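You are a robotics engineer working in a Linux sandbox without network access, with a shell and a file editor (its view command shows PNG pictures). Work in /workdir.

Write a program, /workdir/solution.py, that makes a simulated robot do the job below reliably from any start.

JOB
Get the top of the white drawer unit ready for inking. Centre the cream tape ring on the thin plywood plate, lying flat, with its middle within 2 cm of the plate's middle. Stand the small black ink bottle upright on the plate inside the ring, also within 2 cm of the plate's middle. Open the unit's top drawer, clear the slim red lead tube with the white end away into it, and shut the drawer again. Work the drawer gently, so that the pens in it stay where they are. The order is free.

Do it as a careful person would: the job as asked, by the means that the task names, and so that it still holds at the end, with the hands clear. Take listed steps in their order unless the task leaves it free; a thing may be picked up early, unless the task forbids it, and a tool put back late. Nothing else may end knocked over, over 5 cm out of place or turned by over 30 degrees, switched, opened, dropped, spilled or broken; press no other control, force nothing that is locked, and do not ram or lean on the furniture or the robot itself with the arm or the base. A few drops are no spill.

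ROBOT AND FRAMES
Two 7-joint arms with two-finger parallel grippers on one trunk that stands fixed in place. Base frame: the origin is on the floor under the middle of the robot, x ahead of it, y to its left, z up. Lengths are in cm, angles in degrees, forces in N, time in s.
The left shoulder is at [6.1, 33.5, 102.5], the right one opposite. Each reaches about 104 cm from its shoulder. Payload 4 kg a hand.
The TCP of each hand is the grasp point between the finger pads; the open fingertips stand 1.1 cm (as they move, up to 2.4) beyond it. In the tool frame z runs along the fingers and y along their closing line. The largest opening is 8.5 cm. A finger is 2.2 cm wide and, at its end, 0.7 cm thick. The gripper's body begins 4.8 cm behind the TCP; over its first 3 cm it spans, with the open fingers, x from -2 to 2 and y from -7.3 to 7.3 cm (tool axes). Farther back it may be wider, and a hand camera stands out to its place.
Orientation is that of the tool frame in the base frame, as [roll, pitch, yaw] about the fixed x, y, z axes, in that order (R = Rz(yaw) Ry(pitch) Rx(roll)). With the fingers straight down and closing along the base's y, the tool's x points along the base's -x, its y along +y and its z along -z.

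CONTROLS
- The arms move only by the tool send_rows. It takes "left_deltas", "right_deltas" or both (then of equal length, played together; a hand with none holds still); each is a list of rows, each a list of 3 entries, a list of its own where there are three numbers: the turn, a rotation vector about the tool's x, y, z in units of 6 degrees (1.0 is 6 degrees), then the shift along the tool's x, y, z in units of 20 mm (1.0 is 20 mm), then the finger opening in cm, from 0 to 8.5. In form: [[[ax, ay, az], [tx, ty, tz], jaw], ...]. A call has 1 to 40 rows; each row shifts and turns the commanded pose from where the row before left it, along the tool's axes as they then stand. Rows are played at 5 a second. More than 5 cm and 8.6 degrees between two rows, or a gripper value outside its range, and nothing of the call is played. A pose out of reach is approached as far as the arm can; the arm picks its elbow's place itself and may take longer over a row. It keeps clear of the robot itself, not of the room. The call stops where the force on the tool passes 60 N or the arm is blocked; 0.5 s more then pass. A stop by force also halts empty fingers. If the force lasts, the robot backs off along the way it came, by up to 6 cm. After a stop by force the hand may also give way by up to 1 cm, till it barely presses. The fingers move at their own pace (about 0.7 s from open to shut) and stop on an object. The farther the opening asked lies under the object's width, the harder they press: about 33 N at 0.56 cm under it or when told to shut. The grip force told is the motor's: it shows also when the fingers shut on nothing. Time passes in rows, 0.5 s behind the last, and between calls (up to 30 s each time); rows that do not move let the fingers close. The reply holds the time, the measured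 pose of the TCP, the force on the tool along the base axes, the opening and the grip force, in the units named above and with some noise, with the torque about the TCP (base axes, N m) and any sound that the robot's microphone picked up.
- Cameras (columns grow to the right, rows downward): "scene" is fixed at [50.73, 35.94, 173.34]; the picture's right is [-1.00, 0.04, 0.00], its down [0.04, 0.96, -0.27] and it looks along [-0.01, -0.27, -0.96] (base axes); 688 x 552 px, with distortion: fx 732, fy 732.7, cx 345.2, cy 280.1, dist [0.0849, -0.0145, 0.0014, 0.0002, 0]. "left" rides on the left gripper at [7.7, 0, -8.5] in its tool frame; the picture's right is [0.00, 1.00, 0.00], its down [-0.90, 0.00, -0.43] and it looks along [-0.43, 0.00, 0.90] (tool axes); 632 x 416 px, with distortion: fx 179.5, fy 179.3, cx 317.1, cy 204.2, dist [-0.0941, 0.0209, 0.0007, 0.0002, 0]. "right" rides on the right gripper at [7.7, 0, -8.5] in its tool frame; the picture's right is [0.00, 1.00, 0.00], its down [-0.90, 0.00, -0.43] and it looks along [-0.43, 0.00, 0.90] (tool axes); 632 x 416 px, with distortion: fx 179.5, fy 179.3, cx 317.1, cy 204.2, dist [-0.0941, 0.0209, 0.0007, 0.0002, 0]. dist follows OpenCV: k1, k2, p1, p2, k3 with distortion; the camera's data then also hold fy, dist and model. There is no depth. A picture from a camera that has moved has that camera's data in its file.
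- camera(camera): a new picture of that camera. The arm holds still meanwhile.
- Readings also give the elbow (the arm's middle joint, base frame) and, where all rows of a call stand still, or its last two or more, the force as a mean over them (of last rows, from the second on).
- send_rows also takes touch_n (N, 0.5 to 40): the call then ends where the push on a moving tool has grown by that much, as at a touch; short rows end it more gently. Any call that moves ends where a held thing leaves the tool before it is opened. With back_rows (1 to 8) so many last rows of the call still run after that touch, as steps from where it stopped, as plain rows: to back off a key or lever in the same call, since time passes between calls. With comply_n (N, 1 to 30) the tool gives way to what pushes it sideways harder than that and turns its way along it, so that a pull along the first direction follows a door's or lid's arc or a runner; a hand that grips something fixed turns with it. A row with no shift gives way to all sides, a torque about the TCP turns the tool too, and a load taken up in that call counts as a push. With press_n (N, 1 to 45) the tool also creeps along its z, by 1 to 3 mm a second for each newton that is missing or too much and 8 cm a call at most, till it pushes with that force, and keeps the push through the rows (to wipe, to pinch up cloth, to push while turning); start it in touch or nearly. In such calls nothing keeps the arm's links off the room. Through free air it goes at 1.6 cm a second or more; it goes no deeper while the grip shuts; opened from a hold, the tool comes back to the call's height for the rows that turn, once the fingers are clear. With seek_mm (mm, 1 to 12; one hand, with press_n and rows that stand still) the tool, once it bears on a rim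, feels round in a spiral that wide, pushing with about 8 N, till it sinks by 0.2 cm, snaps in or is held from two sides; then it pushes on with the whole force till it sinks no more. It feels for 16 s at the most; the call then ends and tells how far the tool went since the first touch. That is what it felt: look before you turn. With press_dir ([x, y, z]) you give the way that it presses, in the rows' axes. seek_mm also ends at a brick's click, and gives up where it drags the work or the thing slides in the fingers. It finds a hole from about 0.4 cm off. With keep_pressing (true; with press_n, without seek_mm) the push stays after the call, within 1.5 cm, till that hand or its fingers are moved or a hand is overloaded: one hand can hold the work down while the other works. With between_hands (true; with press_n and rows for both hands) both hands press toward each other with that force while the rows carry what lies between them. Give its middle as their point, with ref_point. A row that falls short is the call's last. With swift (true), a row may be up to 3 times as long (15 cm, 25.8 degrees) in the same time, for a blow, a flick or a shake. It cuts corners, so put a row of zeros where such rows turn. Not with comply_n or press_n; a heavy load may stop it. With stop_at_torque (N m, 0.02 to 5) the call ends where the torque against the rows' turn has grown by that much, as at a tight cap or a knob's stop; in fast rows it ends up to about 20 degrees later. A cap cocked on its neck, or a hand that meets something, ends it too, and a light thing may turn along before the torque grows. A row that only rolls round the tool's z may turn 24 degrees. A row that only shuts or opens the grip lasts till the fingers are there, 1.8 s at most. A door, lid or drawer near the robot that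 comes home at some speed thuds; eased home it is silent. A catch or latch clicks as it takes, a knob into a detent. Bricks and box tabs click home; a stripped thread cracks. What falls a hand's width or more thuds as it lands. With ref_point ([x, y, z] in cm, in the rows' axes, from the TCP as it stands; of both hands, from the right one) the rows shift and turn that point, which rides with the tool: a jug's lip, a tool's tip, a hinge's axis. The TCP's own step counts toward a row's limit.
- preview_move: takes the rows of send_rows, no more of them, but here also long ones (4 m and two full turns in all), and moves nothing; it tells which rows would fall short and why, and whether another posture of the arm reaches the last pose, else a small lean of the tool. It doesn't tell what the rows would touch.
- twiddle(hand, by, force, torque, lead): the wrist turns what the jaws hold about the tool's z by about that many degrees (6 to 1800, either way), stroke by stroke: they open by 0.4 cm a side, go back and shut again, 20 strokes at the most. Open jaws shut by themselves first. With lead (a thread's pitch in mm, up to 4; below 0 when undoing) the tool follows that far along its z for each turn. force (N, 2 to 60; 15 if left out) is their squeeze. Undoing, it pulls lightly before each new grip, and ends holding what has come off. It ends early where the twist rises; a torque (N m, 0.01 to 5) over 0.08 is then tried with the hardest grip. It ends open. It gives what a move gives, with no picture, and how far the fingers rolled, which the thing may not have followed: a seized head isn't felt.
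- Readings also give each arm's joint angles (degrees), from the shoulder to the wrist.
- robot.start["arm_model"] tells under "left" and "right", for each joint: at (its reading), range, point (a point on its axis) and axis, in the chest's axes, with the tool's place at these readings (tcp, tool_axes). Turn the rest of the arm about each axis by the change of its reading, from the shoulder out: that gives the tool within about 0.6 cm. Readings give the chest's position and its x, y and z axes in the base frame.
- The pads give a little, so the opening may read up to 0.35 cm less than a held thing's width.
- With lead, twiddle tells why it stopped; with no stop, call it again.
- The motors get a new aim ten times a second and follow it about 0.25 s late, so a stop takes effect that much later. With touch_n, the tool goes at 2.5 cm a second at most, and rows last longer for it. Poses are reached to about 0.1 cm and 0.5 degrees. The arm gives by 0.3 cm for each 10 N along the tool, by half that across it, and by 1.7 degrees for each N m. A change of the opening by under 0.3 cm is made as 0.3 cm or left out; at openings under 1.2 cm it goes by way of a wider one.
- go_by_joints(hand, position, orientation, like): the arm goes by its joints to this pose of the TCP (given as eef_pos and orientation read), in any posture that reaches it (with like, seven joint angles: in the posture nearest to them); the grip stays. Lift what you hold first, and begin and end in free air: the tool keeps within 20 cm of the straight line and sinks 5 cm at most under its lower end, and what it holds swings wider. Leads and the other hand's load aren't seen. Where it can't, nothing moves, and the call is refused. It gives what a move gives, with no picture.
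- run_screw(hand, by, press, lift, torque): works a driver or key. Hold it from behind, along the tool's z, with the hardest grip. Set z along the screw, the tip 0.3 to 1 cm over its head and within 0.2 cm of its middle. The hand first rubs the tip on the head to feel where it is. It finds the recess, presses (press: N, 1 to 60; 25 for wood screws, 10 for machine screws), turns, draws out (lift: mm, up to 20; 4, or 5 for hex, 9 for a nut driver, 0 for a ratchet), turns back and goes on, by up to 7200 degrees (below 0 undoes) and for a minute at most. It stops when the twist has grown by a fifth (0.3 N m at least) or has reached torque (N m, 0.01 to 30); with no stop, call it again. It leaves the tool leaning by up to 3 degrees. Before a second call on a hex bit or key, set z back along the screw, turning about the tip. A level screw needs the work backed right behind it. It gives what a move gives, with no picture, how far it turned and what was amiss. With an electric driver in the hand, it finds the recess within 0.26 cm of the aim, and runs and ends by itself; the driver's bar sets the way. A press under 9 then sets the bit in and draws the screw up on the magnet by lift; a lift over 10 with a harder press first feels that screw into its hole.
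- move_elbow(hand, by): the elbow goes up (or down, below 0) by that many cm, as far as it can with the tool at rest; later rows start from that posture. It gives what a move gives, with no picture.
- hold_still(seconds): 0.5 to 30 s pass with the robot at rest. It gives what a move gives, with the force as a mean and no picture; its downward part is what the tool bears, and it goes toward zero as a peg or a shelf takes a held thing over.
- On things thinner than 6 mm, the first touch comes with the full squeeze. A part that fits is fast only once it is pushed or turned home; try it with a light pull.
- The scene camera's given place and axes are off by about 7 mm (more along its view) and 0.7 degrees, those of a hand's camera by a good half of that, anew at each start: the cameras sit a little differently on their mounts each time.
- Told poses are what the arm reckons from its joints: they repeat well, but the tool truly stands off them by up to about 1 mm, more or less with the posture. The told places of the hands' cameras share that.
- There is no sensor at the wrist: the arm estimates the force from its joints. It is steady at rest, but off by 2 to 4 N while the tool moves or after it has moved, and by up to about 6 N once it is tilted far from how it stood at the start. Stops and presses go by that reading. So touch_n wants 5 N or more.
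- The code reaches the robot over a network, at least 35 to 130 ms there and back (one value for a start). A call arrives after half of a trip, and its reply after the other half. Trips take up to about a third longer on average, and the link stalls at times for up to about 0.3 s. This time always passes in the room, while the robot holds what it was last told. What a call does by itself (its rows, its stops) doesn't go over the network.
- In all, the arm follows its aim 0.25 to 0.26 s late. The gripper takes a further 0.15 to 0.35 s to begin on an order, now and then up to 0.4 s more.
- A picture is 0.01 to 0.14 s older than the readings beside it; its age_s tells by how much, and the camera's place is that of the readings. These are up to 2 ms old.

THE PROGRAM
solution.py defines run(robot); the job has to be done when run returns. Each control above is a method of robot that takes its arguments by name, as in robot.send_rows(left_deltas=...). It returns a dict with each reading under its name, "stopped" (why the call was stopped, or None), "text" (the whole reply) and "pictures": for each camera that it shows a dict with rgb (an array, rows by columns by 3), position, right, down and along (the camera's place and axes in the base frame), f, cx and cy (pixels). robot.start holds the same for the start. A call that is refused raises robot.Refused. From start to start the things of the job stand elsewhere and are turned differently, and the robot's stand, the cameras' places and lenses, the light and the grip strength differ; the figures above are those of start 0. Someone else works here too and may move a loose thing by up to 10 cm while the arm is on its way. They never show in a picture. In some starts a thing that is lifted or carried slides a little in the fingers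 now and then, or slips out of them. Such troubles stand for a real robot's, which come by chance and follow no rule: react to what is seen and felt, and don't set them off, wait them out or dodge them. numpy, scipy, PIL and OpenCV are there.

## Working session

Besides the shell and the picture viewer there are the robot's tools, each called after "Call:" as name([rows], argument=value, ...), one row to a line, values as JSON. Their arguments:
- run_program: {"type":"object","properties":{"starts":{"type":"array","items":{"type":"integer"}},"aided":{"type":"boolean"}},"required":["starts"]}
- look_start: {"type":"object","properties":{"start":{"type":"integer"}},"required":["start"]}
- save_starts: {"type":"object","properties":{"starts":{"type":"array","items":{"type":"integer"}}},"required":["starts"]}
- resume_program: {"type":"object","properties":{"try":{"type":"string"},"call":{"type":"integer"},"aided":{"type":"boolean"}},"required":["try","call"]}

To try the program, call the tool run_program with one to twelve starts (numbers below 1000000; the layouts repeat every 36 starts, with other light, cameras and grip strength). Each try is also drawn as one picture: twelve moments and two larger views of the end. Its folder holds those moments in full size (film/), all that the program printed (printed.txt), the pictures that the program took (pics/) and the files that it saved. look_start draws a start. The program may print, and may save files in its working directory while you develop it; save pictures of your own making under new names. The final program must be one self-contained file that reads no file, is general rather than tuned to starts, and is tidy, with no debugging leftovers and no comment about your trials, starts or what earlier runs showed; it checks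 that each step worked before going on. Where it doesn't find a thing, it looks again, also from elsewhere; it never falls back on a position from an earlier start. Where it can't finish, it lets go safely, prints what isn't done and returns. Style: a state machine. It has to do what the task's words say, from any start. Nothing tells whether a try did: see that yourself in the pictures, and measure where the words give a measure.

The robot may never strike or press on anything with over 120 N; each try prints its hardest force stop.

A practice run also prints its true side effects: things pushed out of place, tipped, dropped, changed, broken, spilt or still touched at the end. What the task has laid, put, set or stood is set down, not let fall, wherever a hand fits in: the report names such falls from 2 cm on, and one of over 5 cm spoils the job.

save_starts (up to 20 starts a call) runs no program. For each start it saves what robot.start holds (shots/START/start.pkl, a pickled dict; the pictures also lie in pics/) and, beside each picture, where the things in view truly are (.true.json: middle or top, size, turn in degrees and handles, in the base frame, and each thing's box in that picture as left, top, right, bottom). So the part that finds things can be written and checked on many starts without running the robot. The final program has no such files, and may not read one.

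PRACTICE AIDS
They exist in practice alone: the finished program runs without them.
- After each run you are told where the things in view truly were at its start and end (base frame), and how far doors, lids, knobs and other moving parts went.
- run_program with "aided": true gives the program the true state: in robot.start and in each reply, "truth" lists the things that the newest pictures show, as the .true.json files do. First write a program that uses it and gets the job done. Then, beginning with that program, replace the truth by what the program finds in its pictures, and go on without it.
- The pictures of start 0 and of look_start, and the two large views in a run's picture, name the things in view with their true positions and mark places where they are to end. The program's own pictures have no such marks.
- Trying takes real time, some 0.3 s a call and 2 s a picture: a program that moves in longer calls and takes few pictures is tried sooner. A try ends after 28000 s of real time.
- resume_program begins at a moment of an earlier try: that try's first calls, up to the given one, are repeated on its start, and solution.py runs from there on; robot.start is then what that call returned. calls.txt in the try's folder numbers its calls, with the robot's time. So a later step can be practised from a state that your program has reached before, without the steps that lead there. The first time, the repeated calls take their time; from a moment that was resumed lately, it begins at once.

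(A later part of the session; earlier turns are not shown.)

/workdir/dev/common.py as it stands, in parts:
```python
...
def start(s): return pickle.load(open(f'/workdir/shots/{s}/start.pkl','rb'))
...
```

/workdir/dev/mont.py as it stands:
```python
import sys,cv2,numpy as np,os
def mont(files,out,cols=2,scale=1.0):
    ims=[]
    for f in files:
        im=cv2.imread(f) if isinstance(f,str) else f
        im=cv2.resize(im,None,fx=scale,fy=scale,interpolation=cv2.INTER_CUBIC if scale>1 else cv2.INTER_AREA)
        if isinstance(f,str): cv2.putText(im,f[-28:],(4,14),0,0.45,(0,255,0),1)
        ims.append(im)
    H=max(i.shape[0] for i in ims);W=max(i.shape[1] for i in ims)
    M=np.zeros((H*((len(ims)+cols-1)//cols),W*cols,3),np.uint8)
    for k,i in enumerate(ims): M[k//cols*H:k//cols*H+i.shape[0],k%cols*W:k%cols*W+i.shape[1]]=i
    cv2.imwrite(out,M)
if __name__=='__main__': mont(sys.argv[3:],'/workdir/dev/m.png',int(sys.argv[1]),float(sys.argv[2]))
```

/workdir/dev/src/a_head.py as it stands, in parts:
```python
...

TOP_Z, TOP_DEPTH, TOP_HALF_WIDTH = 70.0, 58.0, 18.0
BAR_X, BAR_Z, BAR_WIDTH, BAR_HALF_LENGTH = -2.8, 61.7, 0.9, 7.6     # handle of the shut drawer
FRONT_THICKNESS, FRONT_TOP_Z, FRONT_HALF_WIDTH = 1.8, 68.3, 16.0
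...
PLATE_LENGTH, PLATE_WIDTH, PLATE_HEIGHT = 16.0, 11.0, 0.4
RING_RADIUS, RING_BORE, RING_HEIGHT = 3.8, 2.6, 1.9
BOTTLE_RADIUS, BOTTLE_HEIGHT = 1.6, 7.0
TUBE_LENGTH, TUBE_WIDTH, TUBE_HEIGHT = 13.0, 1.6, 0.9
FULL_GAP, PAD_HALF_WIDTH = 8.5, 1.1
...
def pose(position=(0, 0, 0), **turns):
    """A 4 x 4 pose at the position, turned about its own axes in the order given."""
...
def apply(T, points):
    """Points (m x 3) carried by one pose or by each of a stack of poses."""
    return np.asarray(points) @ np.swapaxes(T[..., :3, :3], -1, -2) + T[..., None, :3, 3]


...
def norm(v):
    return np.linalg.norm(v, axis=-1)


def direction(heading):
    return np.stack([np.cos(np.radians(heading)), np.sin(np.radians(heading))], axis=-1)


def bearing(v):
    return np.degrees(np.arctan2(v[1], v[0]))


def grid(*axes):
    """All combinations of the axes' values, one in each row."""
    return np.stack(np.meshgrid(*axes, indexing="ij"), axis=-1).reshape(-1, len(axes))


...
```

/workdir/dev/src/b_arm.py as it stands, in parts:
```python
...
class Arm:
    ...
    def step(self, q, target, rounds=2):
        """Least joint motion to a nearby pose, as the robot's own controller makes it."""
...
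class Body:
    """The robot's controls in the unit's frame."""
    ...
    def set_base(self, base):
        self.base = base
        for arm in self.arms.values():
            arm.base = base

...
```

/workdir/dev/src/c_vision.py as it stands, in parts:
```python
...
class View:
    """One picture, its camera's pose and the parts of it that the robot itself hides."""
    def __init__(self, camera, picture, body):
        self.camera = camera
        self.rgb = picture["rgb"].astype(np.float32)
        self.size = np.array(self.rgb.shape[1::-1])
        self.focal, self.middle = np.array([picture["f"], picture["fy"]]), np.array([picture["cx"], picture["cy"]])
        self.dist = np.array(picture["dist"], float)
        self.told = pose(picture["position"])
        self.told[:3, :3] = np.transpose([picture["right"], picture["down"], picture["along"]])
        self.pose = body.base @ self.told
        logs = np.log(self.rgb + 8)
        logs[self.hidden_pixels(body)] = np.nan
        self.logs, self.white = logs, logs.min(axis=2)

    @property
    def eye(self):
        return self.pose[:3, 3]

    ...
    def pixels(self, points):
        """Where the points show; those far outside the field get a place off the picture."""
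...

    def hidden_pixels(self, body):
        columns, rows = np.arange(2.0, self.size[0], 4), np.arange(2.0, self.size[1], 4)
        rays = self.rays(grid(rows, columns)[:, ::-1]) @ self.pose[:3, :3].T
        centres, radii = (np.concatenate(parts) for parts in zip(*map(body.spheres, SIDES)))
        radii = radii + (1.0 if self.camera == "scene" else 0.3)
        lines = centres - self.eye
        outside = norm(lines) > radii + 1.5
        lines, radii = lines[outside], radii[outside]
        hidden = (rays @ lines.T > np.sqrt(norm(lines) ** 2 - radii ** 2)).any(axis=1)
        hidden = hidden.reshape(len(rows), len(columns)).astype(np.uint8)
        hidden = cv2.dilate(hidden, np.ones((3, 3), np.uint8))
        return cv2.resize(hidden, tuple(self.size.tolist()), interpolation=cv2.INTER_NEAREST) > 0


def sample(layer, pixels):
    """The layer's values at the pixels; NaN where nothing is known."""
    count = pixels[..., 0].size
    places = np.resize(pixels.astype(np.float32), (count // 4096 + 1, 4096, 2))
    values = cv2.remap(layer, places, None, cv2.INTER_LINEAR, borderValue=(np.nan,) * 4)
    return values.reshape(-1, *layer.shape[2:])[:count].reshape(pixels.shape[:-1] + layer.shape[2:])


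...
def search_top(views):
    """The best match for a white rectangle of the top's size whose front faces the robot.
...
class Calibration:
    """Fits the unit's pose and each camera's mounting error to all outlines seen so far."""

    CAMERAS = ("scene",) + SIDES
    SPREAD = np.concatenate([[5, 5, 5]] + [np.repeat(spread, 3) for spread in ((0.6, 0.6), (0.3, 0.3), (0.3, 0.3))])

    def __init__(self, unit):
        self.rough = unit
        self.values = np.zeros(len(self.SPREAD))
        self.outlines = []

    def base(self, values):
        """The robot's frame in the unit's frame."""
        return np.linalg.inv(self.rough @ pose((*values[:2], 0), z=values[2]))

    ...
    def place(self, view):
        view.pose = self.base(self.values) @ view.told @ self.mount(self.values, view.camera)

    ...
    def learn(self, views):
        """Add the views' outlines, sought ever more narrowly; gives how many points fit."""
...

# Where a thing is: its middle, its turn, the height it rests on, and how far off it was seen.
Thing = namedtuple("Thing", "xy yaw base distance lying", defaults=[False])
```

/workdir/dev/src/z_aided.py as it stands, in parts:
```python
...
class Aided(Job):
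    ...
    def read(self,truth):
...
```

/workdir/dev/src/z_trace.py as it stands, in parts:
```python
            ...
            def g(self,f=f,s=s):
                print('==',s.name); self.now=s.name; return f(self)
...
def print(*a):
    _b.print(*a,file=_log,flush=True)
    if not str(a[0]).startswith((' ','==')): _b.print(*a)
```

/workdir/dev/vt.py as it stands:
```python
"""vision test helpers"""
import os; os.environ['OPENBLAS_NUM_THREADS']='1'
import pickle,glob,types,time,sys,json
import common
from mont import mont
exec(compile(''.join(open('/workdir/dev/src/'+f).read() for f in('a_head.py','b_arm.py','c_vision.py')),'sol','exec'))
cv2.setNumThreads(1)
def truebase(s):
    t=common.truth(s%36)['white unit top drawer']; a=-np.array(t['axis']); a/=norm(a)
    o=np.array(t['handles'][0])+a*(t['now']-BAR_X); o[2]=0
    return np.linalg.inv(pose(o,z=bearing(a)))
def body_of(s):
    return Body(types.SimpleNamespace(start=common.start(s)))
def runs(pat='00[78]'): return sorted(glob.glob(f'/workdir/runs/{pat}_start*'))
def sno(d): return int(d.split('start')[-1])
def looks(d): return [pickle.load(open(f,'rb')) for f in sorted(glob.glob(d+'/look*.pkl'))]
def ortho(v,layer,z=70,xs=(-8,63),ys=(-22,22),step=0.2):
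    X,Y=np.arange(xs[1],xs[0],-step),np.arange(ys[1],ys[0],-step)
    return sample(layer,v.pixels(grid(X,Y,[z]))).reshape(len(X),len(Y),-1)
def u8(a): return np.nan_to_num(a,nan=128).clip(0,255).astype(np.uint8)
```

```bash
cd /workdir/dev; python3 - <<'E'
s=open('src/a_head.py').read()
s=s.replace("70.0, 58.0, 18.0","70.0, 58.1, 18.0").replace("= -2.8, 61.7","= -2.7, 61.7")
s=s.replace("TUBE_LENGTH, TUBE_WIDTH, TUBE_HEIGHT = 13.0, 1.6, 0.9","CAP_RADIUS, SHOULDER_HEIGHT = 1.05, 4.3\nTUBE_RED, TUBE_WIDTH, TUBE_HEIGHT = 11.7, 1.6, 0.9\nTUBE_LENGTH = TUBE_RED + 2 * 1.3        # with room for the white end on either side")
open('src/a_head.py','w').write(s)
s=open('src/c_vision.py').read()
s=s.replace("""    SPREAD = np.concatenate([[5, 5, 5]] + [np.repeat(spread, 3) for spread in ((0.6, 0.6), (0.3, 0.3), (0.3, 0.3))])""",
"""    MOUNT = np.array([0.35, 0.35, 0.6, 0.3, 0.3, 0.3])      # usual error: shift, then turn
    SPREAD = np.r_[5, 5, 5, 1.8 * MOUNT, MOUNT, MOUNT]""")
a=s.index("# Where a thing is")
s=s[:a]+'''# ---------------------------------------------------------------------- finding the things

# Where a thing is: its middle, its turn, the height it rests on, and how far off it was seen.
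Thing = namedtuple("Thing", "xy yaw base distance lying", defaults=[False])


def placed(local, poses):
    """Points or directions (m x 3) turned by the yaw of each pose (x, y, yaw, height)."""
    cos, sin = direction(poses[:, 2]).T[..., None]
    x, y, z = local.T
    return np.stack([cos * x - sin * y, sin * x + cos * y, z + 0 * cos], axis=-1)


def origins(poses):
    return poses[:, None, [0, 1, 3]]


def circle(count):
    return np.c_[direction(np.arange(count) * 360 / count), np.zeros(count)]


def slab_outline(length, width, height, counts):
    """Makes the outline of a flat box: points and outward normals for each pose."""
    sides = [grid(np.linspace(-0.9, 0.9, counts[0]), (-1, 1), [0]), grid((-1, 1), np.linspace(-0.7, 0.7, counts[1]), [0])]
    local = np.vstack(sides) * [length / 2, width / 2, 0]
    outward = np.vstack([sides[0] * [0, 1, 0], sides[1] * [1, 0, 0]])

    def outline(eye, poses):
        points, normals = origins(poses) + placed(local, poses), placed(outward, poses)
        points[..., 2] += height * (((eye - points) * normals).sum(axis=-1) < 0)
        return points, normals
    return outline


def ring_outline(eye, poses):
    """Both rims of the ring's upper face."""
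    local = np.vstack([RING_RADIUS * circle(28), RING_BORE * circle(24)]) + [0, 0, RING_HEIGHT]
    return origins(poses) + local, np.vstack([circle(28), -circle(24)])[None]


def bottle_outline(lying):
    """Makes the bottle's silhouette from the rims of its foot, shoulder and cap."""
    rims = np.vstack([radius * circle(24) + [0, 0, height] for radius, height in (
        (BOTTLE_RADIUS, 0.1), (BOTTLE_RADIUS, SHOULDER_HEIGHT), (CAP_RADIUS, BOTTLE_HEIGHT))])
    if lying:
        rims = apply(pose((-BOTTLE_HEIGHT / 2, 0, BOTTLE_RADIUS), y=90), rims)

    def outline(eye, poses):
        lines = origins(poses) + placed(rims, poses) - eye
        ahead = lines.mean(axis=1, keepdims=True)
        across = np.cross(ahead, [1, 0, 1e-3])
        across, up = (axis / norm(axis)[..., None] for axis in (across, np.cross(ahead, across)))
        normals = circle(20)[:, :1] * across + circle(20)[:, 1:2] * up
        extents = (lines / (lines * ahead).sum(axis=-1, keepdims=True)) @ np.swapaxes(normals, 1, 2)
        return eye + np.take_along_axis(lines, extents.argmax(axis=1)[..., None], axis=1), normals
    return outline


def ramp(values, low, high):
    return np.clip((values - low) / (high - low), 0, 1)


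# Colours are logarithms of red, green and blue, less those of the white top.
def redness(colours):
    return colours[..., 0] - colours[..., 1]


def yellowness(colours):
    return colours[..., 1] - colours[..., 2]


def darkness(colours):
    return -colours.max(axis=-1)


def is_tan(colours):
    return ramp(yellowness(colours), 0.04, 0.1) * ramp(redness(colours), 0.45, 0.3)


def is_red(colours):
    return ramp(redness(colours) - np.abs(yellowness(colours)), 0.1, 0.35)


def is_black(colours):
    return ramp(darkness(colours), 0.8, 1.3) * ramp(colours[..., 0] - colours[..., 2], 0.5, 0.3)


# What a thing looks like: its outline, its colour, the step that this colour makes across the
# outline, how far from its middle that colour is sure to show, and the grid to seek it on.
Model = namedtuple("Model", "outline colour step core stride yaws")
MODELS = {
    "plate": Model(slab_outline(PLATE_LENGTH, PLATE_WIDTH, PLATE_HEIGHT, (14, 8)), is_tan,
                   lambda inner, outer: yellowness(inner - outer) / 0.15, 4.5, 1.0, range(-90, 90, 9)),
    "ring": Model(ring_outline, is_tan, lambda inner, outer: norm(inner - outer) / 0.3, 3.2, 0.4, [0]),
    "tube": Model(slab_outline(TUBE_RED, TUBE_WIDTH, TUBE_HEIGHT, (12, 3)), is_red,
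                  lambda inner, outer: redness(inner - outer) / 0.5, 0.6, 0.5, range(-90, 90, 6)),
    "bottle": Model(bottle_outline(lying=False), is_black,
                    lambda inner, outer: darkness(inner - outer) / 0.6, 1.4, 0.4, [0]),
    "lying bottle": Model(bottle_outline(lying=True), is_black,
                          lambda inner, outer: darkness(inner - outer) / 0.6, 1.5, 0.7, range(-180, 180, 15)),
}


def match(view, model, poses, spacing):
    """How well the outline shows at each pose (0 to 1), and which share of it is in view."""
    points, normals = model.outline(view.eye, poses)
    inner, outer = (view.colours(points + side * spacing * normals) for side in (-1, 1))
    steps = np.tanh(1.5 * model.step(inner, outer)) * model.colour(inner)
    share = np.isfinite(steps).mean(axis=1)
    return np.nan_to_num(steps).mean(axis=1) / np.maximum(share, 0.7), share


def locate(view, model, xs, ys, ground):
    """The best pose (x, y, yaw, height) of the model within the bounds, and its score.

    ground(xy) gives the heights that things rest on.
    """
    def resting(poses):
        return np.c_[poses, ground(poses[:, :2])]

    spots = grid(np.arange(*xs, model.stride), np.arange(*ys, model.stride))
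    probes = np.c_[spots, ground(spots) + 0.8][:, None] + model.core * circle(8)
    spots = spots[(model.colour(view.colours(probes)) > 0.5).sum(axis=1) >= 2]
    if not len(spots):
        return None, 0.0
    poses = resting(np.c_[np.repeat(spots, len(model.yaws), axis=0), np.tile(model.yaws, len(spots))])
    scores = np.concatenate([match(view, model, part, 0.8 * model.stride)[0]
                             for part in np.array_split(poses, len(poses) // 2000 + 1)])
    results = []
    for _ in range(3):
        best = poses[scores.argmax()]
        scores = np.where(norm(poses[:, :2] - best[:2]) < 1.5, -1, scores)
        pixel = norm(origins(best[None])[0, 0] - view.eye) / view.focal[0]
        turns = np.array([-1, 0, 1]) * 180 / len(model.yaws) * 0.8 if len(model.yaws) > 1 else [0]
        steps = grid(*[np.array([-1, 0, 1]) * model.stride] * 2, turns)
        for scale in 0.6 * 0.75 ** np.arange(11):
            near = resting(best[:3] + scale * steps)
            best = near[match(view, model, near, max(scale * model.stride, 0.8 * pixel))[0].argmax()]
        results.append((best, match(view, model, best[None], max(0.2, min(1.5 * pixel, 0.45)))[0][0]))
    return max(results, key=lambda result: result[1])


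'''
s=s.replace("""    def hidden_pixels""","""    def colours(self, points):
        return sample(self.logs, self.pixels(points)) - self.top_colour

    def balance(self):
        \"\"\"Take the lit part of the top as white; gives whether enough of it is in view.\"\"\"
        colours = sample(self.logs, self.pixels(grid(np.arange(1, TOP_DEPTH), np.arange(-17, 18), [TOP_Z])))
        colours = colours[np.isfinite(colours[:, 0])]
        if len(colours) < 60 or self.eye[2] < TOP_Z + 7:
            return False
        self.top_colour = np.median(colours[colours[:, 2] >= np.median(colours[:, 2])], axis=0)
        return True

    def hidden_pixels""").replace("""        self.logs, self.white = logs, logs.min(axis=2)
""","""        self.logs, self.white, self.top_colour = logs, logs.min(axis=2), np.zeros(3)
""")
open('src/c_vision.py','w').write(s)
E
cat > mkviews.py <<'E'
"""calibrate every run once and cache the views with the truth in the fitted frame"""
from vt import *
NM={'drafting tape':'ring','plywood blank':'plate','ink bottle':'bottle','lead tube':'tube'}
def one(d):
    s=sno(d); out=[]
    st=pickle.load(open(d+'/start.pkl','rb')) if os.path.exists(d+'/start.pkl') else common.start(s)
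    b=Body(types.SimpleNamespace(start=st))
    views=[View(c,p,b) for c,p in b.reading['pictures'].items()]
    sc,U=search_top(views); cal=Calibration(U); cal.learn(views)
    for k,L in enumerate(looks(d)):
        b.reading=L['reading']; b.set_base(cal.base(cal.values)); v=View(L['side'],L['pic'],b); cal.place(v)
        if v.eye[2]>78: cal.learn([v])
        B=cal.base(cal.values); T={}
        for t in L['truth']:
            if t['name']=='white unit top drawer': T['travel']=t['now']
            if t['name'] in NM and 'centre' in t:
                p=apply(B,[t['centre']])[0]
                if abs(p[1])>19 or p[2]>85 or (t['name']=='lead tube' and p[2]<68 and p[1]>4): continue
                T[NM[t['name']]]=np.r_[p[:2],t['yaw']+bearing(B[:,0]),t['foot_top_z'][0],t['tilt']]
        T.setdefault('travel',L['travel'])
        out.append(dict(id=f'{s}/{k+1}',told=v.told,pose=v.pose,T=T,L=L,base=B,start={k:x for k,x in st.items() if k!='pictures'},held=L['reading'][L['side']+'_finger_force']>2))
    pickle.dump(out,open(f'/tmp/views_{os.path.basename(d)}.pkl','wb'))
if __name__=='__main__':
    from multiprocessing import Pool
    Pool(2).map(one,runs(*sys.argv[1:]))
E
cat >> vt.py <<'E'
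def cached(pat='*'):
    return [r for f in sorted(glob.glob(f'/tmp/views_{pat}.pkl')) for r in pickle.load(open(f,'rb'))]
def view_of(r):
    b=Body(types.SimpleNamespace(start=r['start'])); b.reading=r['L']['reading']; b.set_base(r['base'])
    v=View(r['L']['side'],r['L']['pic'],b); v.pose=r['pose']; return v
np.set_printoptions(suppress=True,linewidth=200)
E
python3 mkviews.py; cat > td.py <<'E'
from vt import *
RR=cached()
def one(i):
    r=RR[i]; v=view_of(r); out=[]
    if not v.balance(): return out
    T=r['T']; P=T.get('plate',np.array([27.2,5,0]))
    ground=lambda xy: TOP_Z+0.4*((abs(xy-P[:2])<[8,5.5]).all(axis=1))
    for n,m in MODELS.items():
        if len(sys.argv)>1 and n not in sys.argv[1:]: continue
        t0=time.process_time()
        p,sc=locate(v,m,(0,58),(-18,18),ground if n!='plate' else lambda xy:0*xy[:,0]+TOP_Z)
        t=T.get(n.split()[-1]); on=t is not None and 69.9<t[3]<70.5
        share=match(v,m,t[None,:4],0.3)[1][0] if on else 0
        e=None if p is None or not on else p[:3]-t[:3]
        if e is not None and n=='tube':
            u=direction(t[2]); e[:2]=abs(e[:2]@u)-0.65,np.cross(np.r_[u,0],np.r_[e[:2],0])[2]
        if e is not None: e[2]=(e[2]+90)%180-90 if n in('tube','plate') else 0
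        out.append(dict(i=i,id=r['id'],n=n,p=p,sc=sc,e=e,share=share,held=r['held'],dist=norm(np.r_[t[:2],70]-v.eye) if on else 0,cpu=time.process_time()-t0,eye=v.eye))
    return out
if __name__=='__main__':
    from multiprocessing import Pool
    R=sum(Pool(2).map(one,range(len(RR))),[]); pickle.dump(R,open('/tmp/det.pkl','wb'))
    for n in MODELS:
        A=[r for r in R if r['n']==n and not r['held']]
        if not A: continue
        good=[r for r in A if r['e'] is not None and norm(r['e'][:2])<1.0 and n!='lying bottle']; bad=[r for r in A if r['p'] is not None and not any(r is g for g in good)]
        print('==',n,len(A),'good',len(good),'cpu %.2f max %.2f'%(np.mean([r['cpu'] for r in A]),max(r['cpu'] for r in A)))
        for lo,hi in((0,27),(27,38),(38,99)):
            G=[r for r in good if lo<r['dist']<hi and r['share']>0.7]
            if G: E=np.array([r['e'] for r in G]); print('  dist',lo,hi,len(G),'mean',E.mean(0).round(2),'sd',E.std(0).round(2),'max',abs(E).max(0).round(2),'score',np.percentile([r['sc'] for r in G],(0,10,50)).round(2))
        print('  lowest good',[(r['id'],round(float(r['sc']),2),round(float(r['share']),1)) for r in sorted([g for g in good if g['share']>.7],key=lambda r:r['sc'])[:6]])
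        print('  top bad',[(r['id'],round(float(r['sc']),2),round(float(r['share']),1),r['p'][:2].round().tolist()) for r in sorted(bad,key=lambda r:-r['sc'])[:6]])
        print('  missed',[(r['id'],round(float(r['sc']),2)) for r in A if r['share']>.7 and not any(r is g for g in good) and n!='lying bottle'][:14])
E
time python3 td.py
```

```text
== plate 182 good 170 cpu 0.11 max 0.19
  dist 0 27 69 mean [-0.03 -0.03 -0.02] sd [0.12 0.1  0.31] max [0.27 0.33 1.1 ] score [0.67 0.78 0.83]
  dist 27 38 33 mean [ 0.11 -0.05 -0.07] sd [0.18 0.09 0.33] max [0.53 0.26 0.88] score [0.7  0.73 0.79]
  dist 38 99 55 mean [ 0.03 -0.01  0.12] sd [0.13 0.11 0.61] max [0.33 0.21 2.28] score [0.76 0.79 0.82]
  lowest good [('1/11', 0.67, 1.0), ('0/2', 0.7, 1.0), ('4/2', 0.72, 1.0), ('22/2', 0.73, 1.0), ('31/2', 0.73, 1.0), ('2/2', 0.73, 1.0)]
  top bad [('29/5', 0.35, 0.0, [10.0, 17.0]), ('16/5', 0.26, 0.0, [11.0, 17.0]), ('13/5', 0.26, 0.0, [12.0, -18.0]), ('22/5', 0.25, 0.0, [11.0, 16.0]), ('22/8', 0.22, 0.0, [1.0, 14.0]), ('17/8', 0.19, 0.0, [-1.0, 15.0])]
  missed []
== ring 182 good 149 cpu 0.05 max 0.08
  dist 0 27 66 mean [-0.05 -0.    0.  ] sd [0.12 0.1  0.  ] max [0.37 0.31 0.  ] score [0.62 0.8  0.89]
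  dist 27 38 34 mean [ 0.08 -0.05  0.  ] sd [0.15 0.1  0.  ] max [0.54 0.23 0.  ] score [0.7  0.76 0.86]
  dist 38 99 42 mean [-0.07  0.03  0.  ] sd [0.12 0.09 0.  ] max [0.31 0.18 0.  ] score [0.69 0.84 0.92]
  lowest good [('22/11', 0.62, 1.0), ('29/13', 0.66, 1.0), ('3/5', 0.69, 1.0), ('22/2', 0.7, 1.0), ('31/2', 0.73, 1.0), ('29/11', 0.73, 1.0)]
  top bad [('14/17', 0.84, 1.0, [26.0, 5.0]), ('3/14', 0.84, 1.0, [26.0, 5.0]), ('31/21', 0.83, 1.0, [26.0, 5.0]), ('1/20', 0.82, 1.0, [26.0, 5.0]), ('16/21', 0.82, 1.0, [26.0, 5.0]), ('27/24', 0.82, 1.0, [26.0, 5.0])]
  missed [('0/14', 0.78), ('3/2', 0.76), ('3/14', 0.84), ('1/2', 0.81), ('1/6', 0.7), ('1/20', 0.82), ('14/17', 0.84), ('16/12', 0.64), ('16/13', 0.74), ('16/21', 0.82), ('2/14', 0.64), ('27/24', 0.82), ('29/2', 0.73), ('29/17', 0.81)]
== tube 182 good 59 cpu 0.03 max 0.06
  dist 0 27 25 mean [ 0.15 -0.02 -0.  ] sd [0.31 0.13 0.35] max [0.96 0.48 0.63] score [0.74 0.86 0.89]
  dist 27 38 21 mean [ 0.17 -0.01  0.2 ] sd [0.23 0.13 0.31] max [0.71 0.24 1.04] score [0.51 0.84 0.89]
  dist 38 99 10 mean [ 0.   -0.04  0.06] sd [0.26 0.13 0.37] max [0.56 0.25 0.68] score [0.54 0.74 0.87]
  lowest good [('31/12', 0.51, 1.0), ('1/5', 0.54, 1.0), ('1/6', 0.74, 1.0), ('14/2', 0.75, 1.0), ('14/5', 0.76, 1.0), ('2/5', 0.77, 1.0)]
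  top bad [('29/5', 0.99, 0.9, [11.0, 11.0]), ('0/5', 0.82, 1.0, [15.0, 1.0]), ('13/2', 0.81, 1.0, [12.0, 4.0]), ('31/21', 0.33, 0.0, [31.0, -19.0]), ('31/11', 0.25, 0.4, [10.0, 9.0]), ('16/9', 0.25, 0.0, [0.0, 4.0])]
  missed [('0/5', 0.82), ('13/2', 0.81), ('29/5', 0.99)]
== bottle 182 good 83 cpu 0.05 max 0.06
  dist 0 27 23 mean [ 0.07 -0.07  0.  ] sd [0.35 0.22 0.  ] max [0.73 0.58 0.  ] score [0.41 0.44 0.5 ]
  dist 27 38 38 mean [-0.21  0.12  0.  ] sd [0.27 0.13 0.  ] max [0.6  0.31 0.  ] score [0.35 0.41 0.51]
  dist 38 99 13 mean [-0.1  -0.06  0.  ] sd [0.16 0.11 0.  ] max [0.4  0.27 0.  ] score [0.5  0.5  0.55]
  lowest good [('27/1', 0.35, 1.0), ('27/9', 0.37, 1.0), ('1/13', 0.37, 1.0), ('31/9', 0.38, 1.0), ('1/19', 0.41, 1.0), ('27/21', 0.42, 1.0)]
  top bad [('31/2', 0.69, 0.6, [16.0, -17.0]), ('1/2', 0.69, 0.5, [16.0, -17.0]), ('10/5', 0.68, 0.9, [20.0, -14.0]), ('4/5', 0.67, 1.0, [20.0, -15.0]), ('1/5', 0.67, 0.7, [20.0, -15.0]), ('14/5', 0.66, 1.0, [20.0, -14.0])]
  missed [('0/6', 0.47), ('3/10', 0.54), ('3/11', 0.62), ('1/1', 0.34), ('1/16', 0.48), ('1/20', 0.49), ('10/5', 0.68), ('13/1', 0.54), ('13/2', 0.65), ('13/13', 0.57), ('14/5', 0.66), ('14/6', 0.5), ('17/22', 0.4), ('2/2', 0.64)]
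== lying bottle 182 good 0 cpu 0.12 max 0.23
  lowest good []
  top bad [('27/5', 0.97, 1.0, [20.0, -13.0]), ('3/5', 0.94, 1.0, [20.0, -13.0]), ('0/5', 0.93, 1.0, [21.0, -13.0]), ('2/5', 0.91, 1.0, [20.0, -14.0]), ('17/5', 0.83, 1.0, [20.0, -15.0]), ('4/2', 0.81, 1.0, [15.0, -18.0])]
  missed []
real	0m44.722s
user	1m21.802s
sys	0m2.347s
```

```bash
cd /workdir/dev; cat >> vt.py <<'E'
def overlay(v,model,p,half=45,k=5,label=''):
    pts,nn=model.outline(v.eye,np.array(p,float)[None,:4]); px=v.pixels(pts)[0]; c=px.mean(0).round().astype(int)
    im=cv2.copyMakeBorder(u8(v.rgb)[...,::-1],200,200,200,200,0)[c[1]-half+200:c[1]+half+200,c[0]-half+200:c[0]+half+200]
    im=cv2.resize((255*(im/255.)**0.75).astype(np.uint8),None,fx=k,fy=k,interpolation=cv2.INTER_CUBIC)
    for q in px: cv2.circle(im,tuple((((q-c+half)+.5)*k-.5).round().astype(int).tolist()),1,(0,255,0),-1)
    cv2.putText(im,label,(3,14),0,.5,(0,0,255),1); return im
E
cat > t.py <<'E'
from vt import *
RR={r['id']:r for r in cached()}; ims=[]
for i in '27/1 10/5 13/2 3/11 1/13 13/14 14/6 0/12 27/24 1/19 16/20 0/6'.split():
    r=RR[i]; v=view_of(r); ims.append(overlay(v,MODELS['bottle'],r['T']['bottle'],half=50,k=4,label=i))
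mont(ims,'m.png',4,1)
print([t for t in RR['27/1']['L']['truth'] if 'bottle' in t['name']])
E
python3 t.py
```

```text
[{'name': 'ink bottle', 'centre': [72.1, 8.5, 73.3], 'size': [3.2, 3.2, 6.6], 'yaw': -45.0, 'tilt': 0, 'foot_top_z': [70.0, 76.6]}, {'name': 'ink bottle cap', 'centre': [72.1, 8.5, 76.2], 'size': [2.1, 2.1, 1.5], 'yaw': -45.0, 'tilt': 0, 'foot_top_z': [75.5, 77.0]}]
```

View /workdir/dev/m.png

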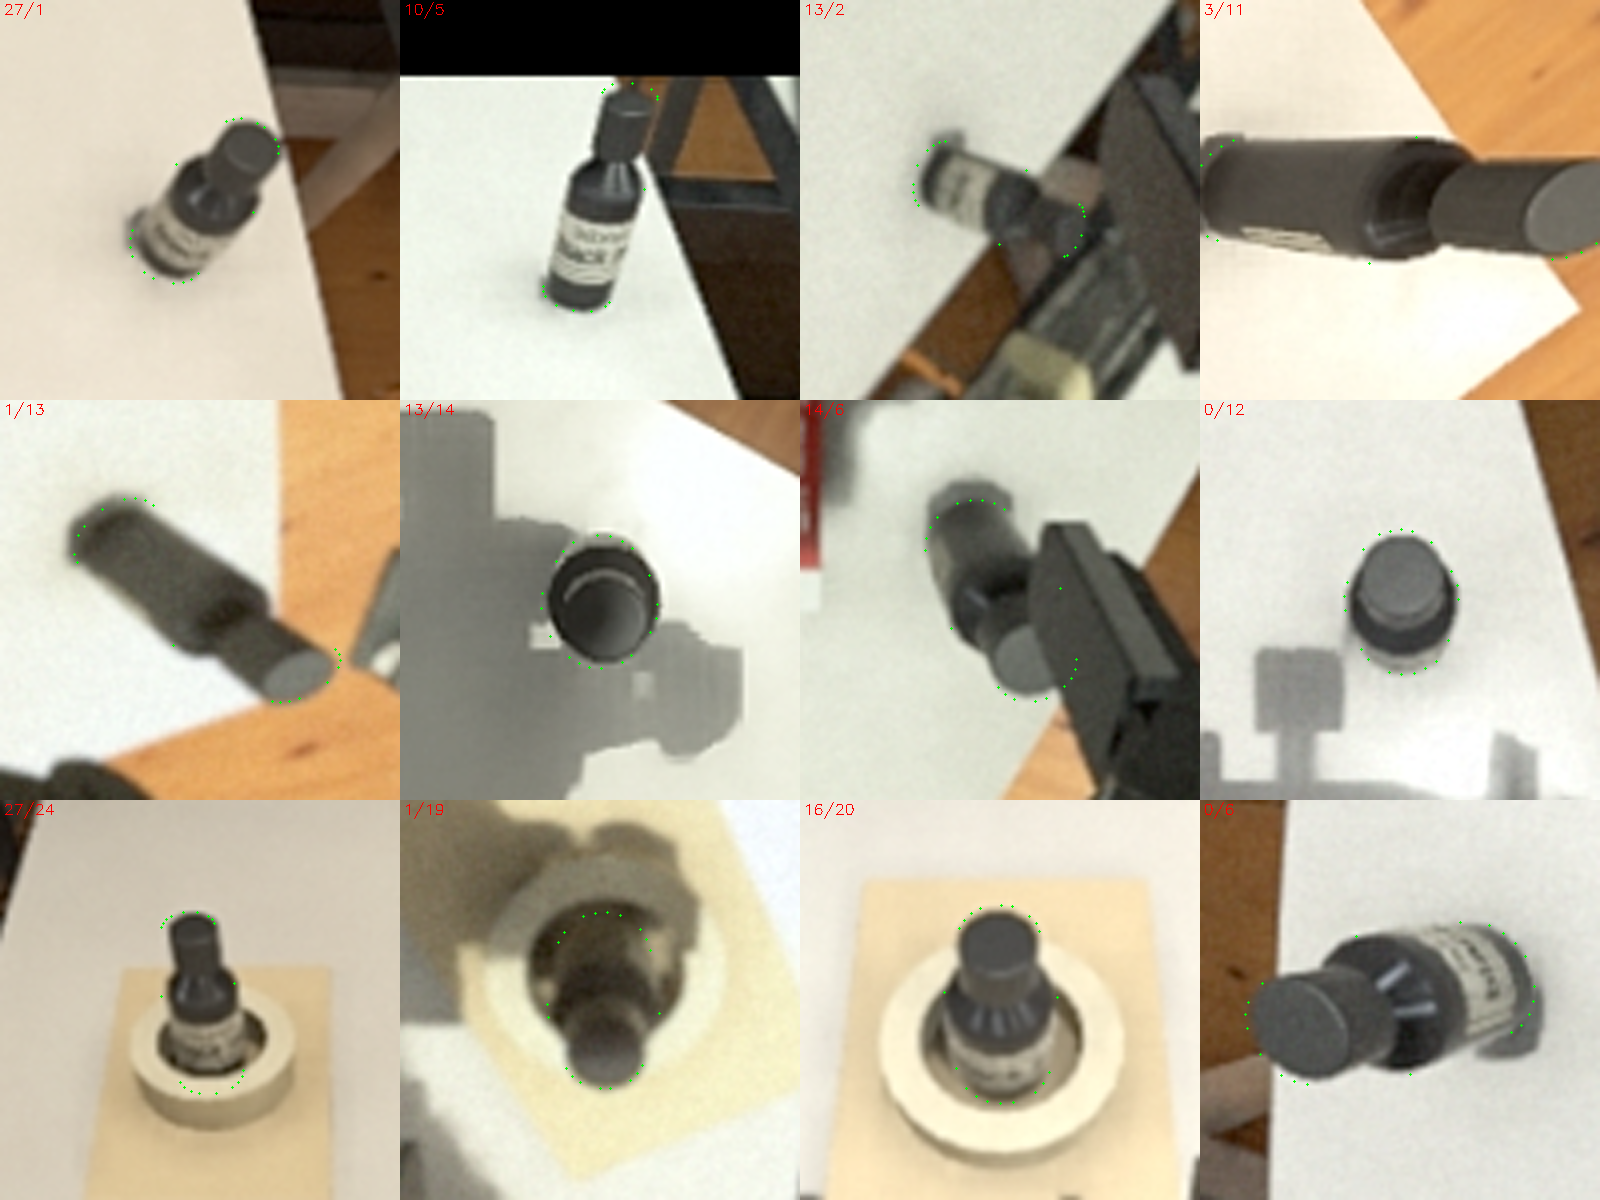

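```bash
cd /workdir/dev; python3 - <<'E'
s=open('src/c_vision.py').read()
a=s.index("def bottle_outline"); b=s.index("def ramp")
s=s[:a]+'''def bottle_outline(lying):
    """Makes the bottle's silhouette: that of its body and of its cap, less what they overlap."""
    frame = pose((-BOTTLE_HEIGHT / 2, 0, BOTTLE_RADIUS), y=90) if lying else np.eye(4)
    fan = circle(16)[:, :2]

    def outline(eye, poses):
        axis = placed(frame[None, :3, 2], poses)
        foot = origins(poses) + placed(frame[None, :3, 3], poses) - eye
        across = np.cross(axis, foot)
        across /= norm(across)[..., None] + 1e-9
        toward = np.cross(axis, across)
        points, normals = [], []
        for (radius, low, high), shares in zip(BOTTLE_PARTS, ((0.08, 0.75, 0.85, 0.95), (0.2, 0.5, 0.8))):
            # The edge of a cylinder runs up both flanks and round half of each end.
            rim = fan[:, :1] * across + fan[:, 1:] * toward
            far = fan[:, 1:] < -1e-6
            ends = foot + radius * rim + np.where(far, high, low) * axis
            sight = ends / norm(ends)[..., None]
            outward = np.cross(sight, np.cross(axis, rim))
            outward *= np.sign((outward * rim).sum(axis=-1, keepdims=True)) / (norm(outward)[..., None] + 1e-9)
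            heights = np.tile(low + (high - low) * np.array(shares), 2)[:, None]
            flanks = np.repeat([-1, 1], len(shares))[:, None] * across
            points.append(np.hstack([ends, foot + radius * flanks + heights * axis]))
            normals.append(np.hstack([outward, flanks]))
        for lines, (radius, low, high) in zip(points, BOTTLE_PARTS[::-1]):
            sight = lines / norm(lines)[..., None]
            miss = np.full(lines.shape[:2], np.inf)
            for height in np.linspace(low, high, 4):
                centre = foot + height * axis
                reach = (centre * axis).sum(axis=-1) / ((sight * axis).sum(axis=-1) + 1e-9)
                miss = np.minimum(miss, norm(sight * reach[..., None] - centre))
            lines[miss < radius + 0.1] = np.nan
        return eye + np.hstack(points), np.hstack(normals)
    return outline


'''+s[b:]
open('/tmp/c_try.py','w').write(s)
E
echo
```

```text
(no output)
```

```bash
cd /workdir/dev; python3 - <<'E'
s=open('src/c_vision.py').read()
a=s.index("def bottle_outline"); b=s.index("def ramp")
s=s[:a]+'''def bottle_outline(lying, profile=None):
    """Makes the bottle's silhouette: the outermost points of its rims, and its flanks."""
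    profile = profile or BOTTLE_PROFILE
    frame = pose((-BOTTLE_HEIGHT / 2, 0, BOTTLE_RADIUS), y=90) if lying else np.eye(4)
    rims = apply(frame, np.vstack([radius * circle(24) + [0, 0, height] for radius, height in profile]))
    # Off the label: height, radius, and the least slant of the sight at which it stands free.
    heights = np.array([0.5, 3.4, 3.8, 4.2, 4.5, 5.8, 6.3, 6.7])
    radii = np.interp(heights, *np.transpose(profile)[::-1])
    slants = np.array([0.25, 0.25, 0.25, 0.25, 0.25, 0.8, 0.68, 0.6])
    sides, heights, radii, slants = (np.hstack(pair)[:, None] for pair in (
        (-np.ones(8), np.ones(8)), (heights,) * 2, (radii,) * 2, (slants,) * 2))

    def outline(eye, poses):
        lines = origins(poses) + placed(rims, poses) - eye
        ahead, axis = lines.mean(axis=1, keepdims=True), placed(frame[None, :3, 2], poses)
        ahead /= norm(ahead)[..., None]
        across = np.cross(ahead, axis) + 1e-9
        slant = norm(across)[..., None]
        across /= slant
        fan = circle(16)[:, :1] * across + circle(16)[:, 1:2] * np.cross(ahead, across)
        extents = (lines / (lines * ahead).sum(axis=-1, keepdims=True)) @ np.swapaxes(fan, 1, 2)
        hull = eye + np.take_along_axis(lines, extents.argmax(axis=1)[..., None], axis=1)
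        flanks = origins(poses) + placed(frame[None, :3, 3], poses) + heights * axis + sides * radii * across
        free = slant > slants
        return np.hstack([hull, np.where(free, flanks, hull)]), np.hstack([fan, np.where(free, sides * across, fan)])
    return outline


'''+s[b:]
s=s.replace('''def match(view, model, poses, spacing):
    """How well the outline shows at each pose (0 to 1), and which share of it is in view."""
    points, normals = model.outline(view.eye, poses)
    inner, outer = (view.colours(points + side * spacing * normals) for side in (-1, 1))
    steps = np.tanh(1.5 * model.step(inner, outer)) * model.colour(inner)
''','''def match(view, model, poses, spacing, bounds=((0, TOP_DEPTH), (-TOP_HALF_WIDTH, TOP_HALF_WIDTH))):
    """How well the outline shows at each pose (0 to 1), and which share of it is in view.

    Only the part counts that is seen against the surface, which has the bounds in x and y.
    """
    points, normals = model.outline(view.eye, poses)
    inner, outer = (view.colours(points + side * spacing * normals) for side in (-1, 1))
    lines = points + spacing * normals - view.eye
    behind = view.eye[:2] + lines[..., :2] * (origins(poses)[..., 2:] - view.eye[2]) / lines[..., 2:]
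    low, high = np.transpose(bounds)
    outer[((behind < low) | (behind > high)).any(axis=-1)] = np.nan
    steps = np.tanh(1.5 * model.step(inner, outer)) * model.colour(inner)
''')
s=s.replace("def locate(view, model, xs, ys, ground):","def locate(view, model, bounds, ground):").replace("grid(np.arange(*xs, model.stride), np.arange(*ys, model.stride))","grid(*(np.arange(low + 0.5, high, model.stride) for low, high in bounds))")
s=s.replace("0.8 * model.stride)[0]","0.8 * model.stride, bounds)[0]").replace("0.8 * pixel))[0]","0.8 * pixel), bounds)[0]").replace("0.45)))[0][0]","0.45)), bounds)[0][0]")
s=s.replace('''    "ring": Model(ring_outline, is_tan, lambda inner, outer: norm(inner - outer) / 0.3, 3.2, 0.4, [0]),''','''    "ring": Model(ring_outline, is_tan, lambda inner, outer: np.maximum(
        (inner - outer)[..., 2] / 0.2, yellowness(inner - outer) / 0.12), 3.2, 0.4, [0]),''')
open('src/c_vision.py','w').write(s)
s=open('src/a_head.py').read()
s=s.replace("CAP_RADIUS, SHOULDER_HEIGHT = 1.05, 4.3","BOTTLE_PROFILE = [(1.4, 0.0), (1.57, 0.3), (1.57, 4.55), (0.98, 5.4), (0.98, 6.9)]     # radius, height")
open('src/a_head.py','w').write(s)
s=open('td.py').read()
s=s.replace("(0,58),(-18,18),","((0,58),(-18,18)),")
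open('td.py','w').write(s)
E
cat > t.py <<'E'
from vt import *
V=[]
for r in cached():
    if r['held'] or 'bottle' not in r['T']: continue
    v=view_of(r); t=r['T']['bottle']
    if v.balance() and t[3]==70 and norm(v.eye-np.r_[t[:2],70])<36 and match(v,MODELS['bottle'],t[None,:4],.3)[1][0]>.75: V.append((v,t))
print(len(V))
G=grid(np.arange(-.2,.21,.05),np.arange(-.2,.21,.05),[0],[0])
def sc(p):
    m=MODELS['bottle']._replace(outline=bottle_outline(False,[(p[0],0),(p[1],.3),(p[1],p[2]),(p[3],5.4),(p[3],p[4])]),colour=lambda c:1,step=lambda i,o:(np.exp(-darkness(o))-np.exp(-darkness(i)))/1.5)
    return np.mean([match(v,m,t[:4]+G,.1)[0].max() for v,t in V[::2]])
p=np.array([1.4,1.57,4.55,.98,6.9]); best=sc(p)
for st in(.1,.1,.05,.05,.025):
    for i in range(5):
        for d in(-st,st):
            q=p.copy(); q[i]+=d*(2 if i in(2,4) else 1); x=sc(q)
            if x>best: best,p=x,q
    print(p,best)
E
python3 t.py
```

```text
58
[1.5  1.57 4.35 0.98 6.9 ] 0.34919636603967896
[1.5  1.57 4.35 0.98 6.9 ] 0.34919636603967896
[1.5  1.57 4.35 1.03 6.8 ] 0.3535721856658321
[1.55 1.57 4.35 1.03 6.8 ] 0.353897184615734
[1.525 1.545 4.4   1.03  6.8  ] 0.3559126230289551
```

```bash
cd /workdir/dev; sed -i 's/^BOTTLE_PROFILE = .*/BOTTLE_PROFILE = [(1.53, 0.1), (1.56, 4.4), (1.02, 5.4), (1.02, 6.85)]      # radius, height/' src/a_head.py; sed -i 's/\[0.5, 3.4, 3.8, 4.2, 4.5, 5.8, 6.3, 6.7\]/[0.5, 3.4, 3.7, 4.0, 4.3, 5.8, 6.2, 6.6]/' src/c_vision.py; time python3 td.py ring bottle "lying bottle" tube
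```

```text
== ring 182 good 164 cpu 0.05 max 0.06
  dist 0 27 68 mean [-0.04  0.    0.  ] sd [0.12 0.11 0.  ] max [0.39 0.32 0.  ] score [0.51 0.75 0.88]
  dist 27 38 36 mean [ 0.08 -0.04  0.  ] sd [0.14 0.12 0.  ] max [0.54 0.27 0.  ] score [0.69 0.76 0.88]
  dist 38 99 51 mean [-0.05  0.03  0.  ] sd [0.16 0.1  0.  ] max [0.37 0.31 0.  ] score [0.73 0.76 0.93]
  lowest good [('16/12', 0.51, 1.0), ('22/11', 0.63, 1.0), ('29/13', 0.67, 1.0), ('1/13', 0.68, 1.0), ('1/2', 0.69, 1.0), ('1/19', 0.72, 1.0)]
  top bad [('3/2', 0.61, 1.0, [26.0, 2.0]), ('31/5', 0.58, 0.3, [21.0, 3.0]), ('1/6', 0.56, 1.0, [26.0, 3.0]), ('31/15', 0.56, 0.3, [23.0, 3.0]), ('17/5', 0.55, 0.1, [21.0, 2.0]), ('16/13', 0.42, 1.0, [26.0, 2.0])]
  missed [('3/2', 0.61), ('1/6', 0.56), ('16/13', 0.42)]
== tube 182 good 59 cpu 0.03 max 0.07
  dist 0 27 25 mean [ 0.17 -0.02 -0.02] sd [0.33 0.13 0.35] max [0.96 0.47 0.63] score [0.74 0.86 0.9 ]
  dist 27 38 20 mean [0.17 0.   0.19] sd [0.24 0.12 0.3 ] max [0.71 0.24 1.04] score [0.51 0.83 0.89]
  dist 38 99 10 mean [-0.   -0.04  0.05] sd [0.26 0.13 0.35] max [0.56 0.25 0.59] score [0.54 0.74 0.87]
  lowest good [('31/12', 0.51, 1.0), ('1/5', 0.54, 1.0), ('1/6', 0.74, 1.0), ('14/2', 0.75, 1.0), ('14/5', 0.76, 1.0), ('2/5', 0.77, 1.0)]
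  top bad [('29/5', 0.99, 0.9, [11.0, 11.0]), ('0/5', 0.82, 1.0, [15.0, 1.0]), ('13/2', 0.81, 1.0, [12.0, 4.0]), ('31/11', 0.25, 0.4, [10.0, 9.0]), ('31/14', 0.14, 0.3, [11.0, 11.0]), ('31/21', 0.09, 0.0, [22.0, -18.0])]
  missed [('0/5', 0.82), ('13/2', 0.81), ('29/5', 0.99)]
== bottle 182 good 124 cpu 0.06 max 0.08
  dist 0 27 29 mean [ 0.08 -0.07  0.  ] sd [0.28 0.14 0.  ] max [0.7  0.35 0.  ] score [0.33 0.43 0.6 ]
  dist 27 38 45 mean [-0.   -0.12  0.  ] sd [0.15 0.1  0.  ] max [0.32 0.37 0.  ] score [0.51 0.71 0.8 ]
  dist 38 99 17 mean [ 0.14 -0.05  0.  ] sd [0.22 0.1  0.  ] max [0.54 0.23 0.  ] score [0.69 0.72 0.77]
  lowest good [('13/16', 0.33, 1.0), ('1/19', 0.4, 1.0), ('0/13', 0.42, 1.0), ('22/16', 0.43, 1.0), ('29/16', 0.44, 1.0), ('27/19', 0.46, 1.0)]
  top bad [('1/16', 0.41, 1.0, [14.0, -14.0]), ('17/15', 0.28, 0.0, [27.0, 2.0]), ('1/20', 0.26, 1.0, [31.0, 6.0]), ('31/21', 0.23, 1.0, [32.0, 5.0]), ('17/18', 0.22, 0.0, [27.0, 2.0]), ('10/20', 0.21, 0.0, [27.0, 2.0])]
  missed [('1/16', 0.41), ('1/20', 0.26), ('31/14', 0.18), ('31/21', 0.23)]
== lying bottle 182 good 0 cpu 0.17 max 0.33
  lowest good []
  top bad [('4/5', 0.98, 1.0, [20.0, -15.0]), ('31/5', 0.9, 0.9, [21.0, -15.0]), ('2/5', 0.89, 1.0, [20.0, -14.0]), ('1/5', 0.87, 0.9, [20.0, -15.0]), ('14/5', 0.83, 0.9, [21.0, -15.0]), ('14/2', 0.8, 0.8, [14.0, -14.0])]
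  missed []
real	0m38.890s
user	1m9.848s
sys	0m2.840s
```

```bash
cd /workdir/dev; sed -i 's/TUBE_HEIGHT = 11.7, 1.6, 0.9/TUBE_HEIGHT = 11.4, 1.6, 0.9/; s/TUBE_RED + 2 \* 1.3/TUBE_RED + 2 * 1.6/' src/a_head.py; cat > t.py <<'E'
from vt import *
RR={r['id']:r for r in cached()}; ims=[]; D={(r['id'],r['n']):r for r in pickle.load(open('/tmp/det.pkl','rb'))}
for n,ids in(('bottle','13/16 1/19 0/13 22/16 27/19 1/16 1/20 31/14'),('ring','16/12 22/11 3/2 1/6 16/13')):
  for i in ids.split():
    r=RR[i]; v=view_of(r); ims.append(overlay(v,MODELS[n],D[i,n]['p'],half=55,k=3,label=i))
for i in '1/5 31/12'.split(): ims.append(overlay(view_of(RR[i]),MODELS['tube'],D[i,'tube']['p'],half=55,k=3,label=i))
mont(ims,'m.png',5,1)
for (i,n),d in D.items():
    if n=='ring' and d['e'] is not None and d['dist']<27 and not d['held'] and norm(d['e'][:2])>.2: print(i,RR[i]['L']['side'],RR[i]['L'].get('state'),d['e'][:2].round(2),d['eye'].round())
E
python3 t.py
```

```text
3/6 left None [-0.39  0.12] [12.  2. 90.]
3/11 left None [-0.12 -0.21] [29.  3. 91.]
10/11 left CENTRE_RING [-0.2   0.06] [27.  2. 92.]
10/15 left RECOVER [-0.24 -0.01] [25.  3. 90.]
10/17 left CENTRE_RING [-0.24 -0.01] [27.  2. 92.]
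10/20 left CENTRE_RING [-0.2   0.05] [27.  2. 92.]
10/21 left RECOVER [-0.21  0.07] [28.  2. 90.]
10/23 left CENTRE_RING [-0.23  0.04] [27.  2. 92.]
10/24 left RECOVER [-0.27  0.  ] [28.  2. 90.]
13/6 left STOW_TUBE [ 0.02 -0.28] [15. -1. 90.]
14/11 left CENTRE_RING [0.03 0.2 ] [30. -1. 92.]
16/13 right RECOVER [-1.27 -0.65] [19. -0. 87.]
2/14 left CENTRE_RING [-0.16  0.13] [27.  2. 91.]
22/11 right CENTRE_RING [ 0.15 -0.14] [18.  2. 88.]
22/13 right CENTRE_RING [ 0.14 -0.32] [18.  4. 88.]
22/16 right STAND_BOTTLE [ 0.09 -0.28] [17.  5. 90.]
27/23 right STAND_BOTTLE [ 0.06 -0.22] [20.  5. 93.]
4/11 left CENTRE_RING [0.18 0.1 ] [30. -0. 92.]
4/13 left CENTRE_RING [0.24 0.03] [30.  3. 92.]
4/16 left STAND_BOTTLE [0.23 0.02] [30.  2. 95.]
```

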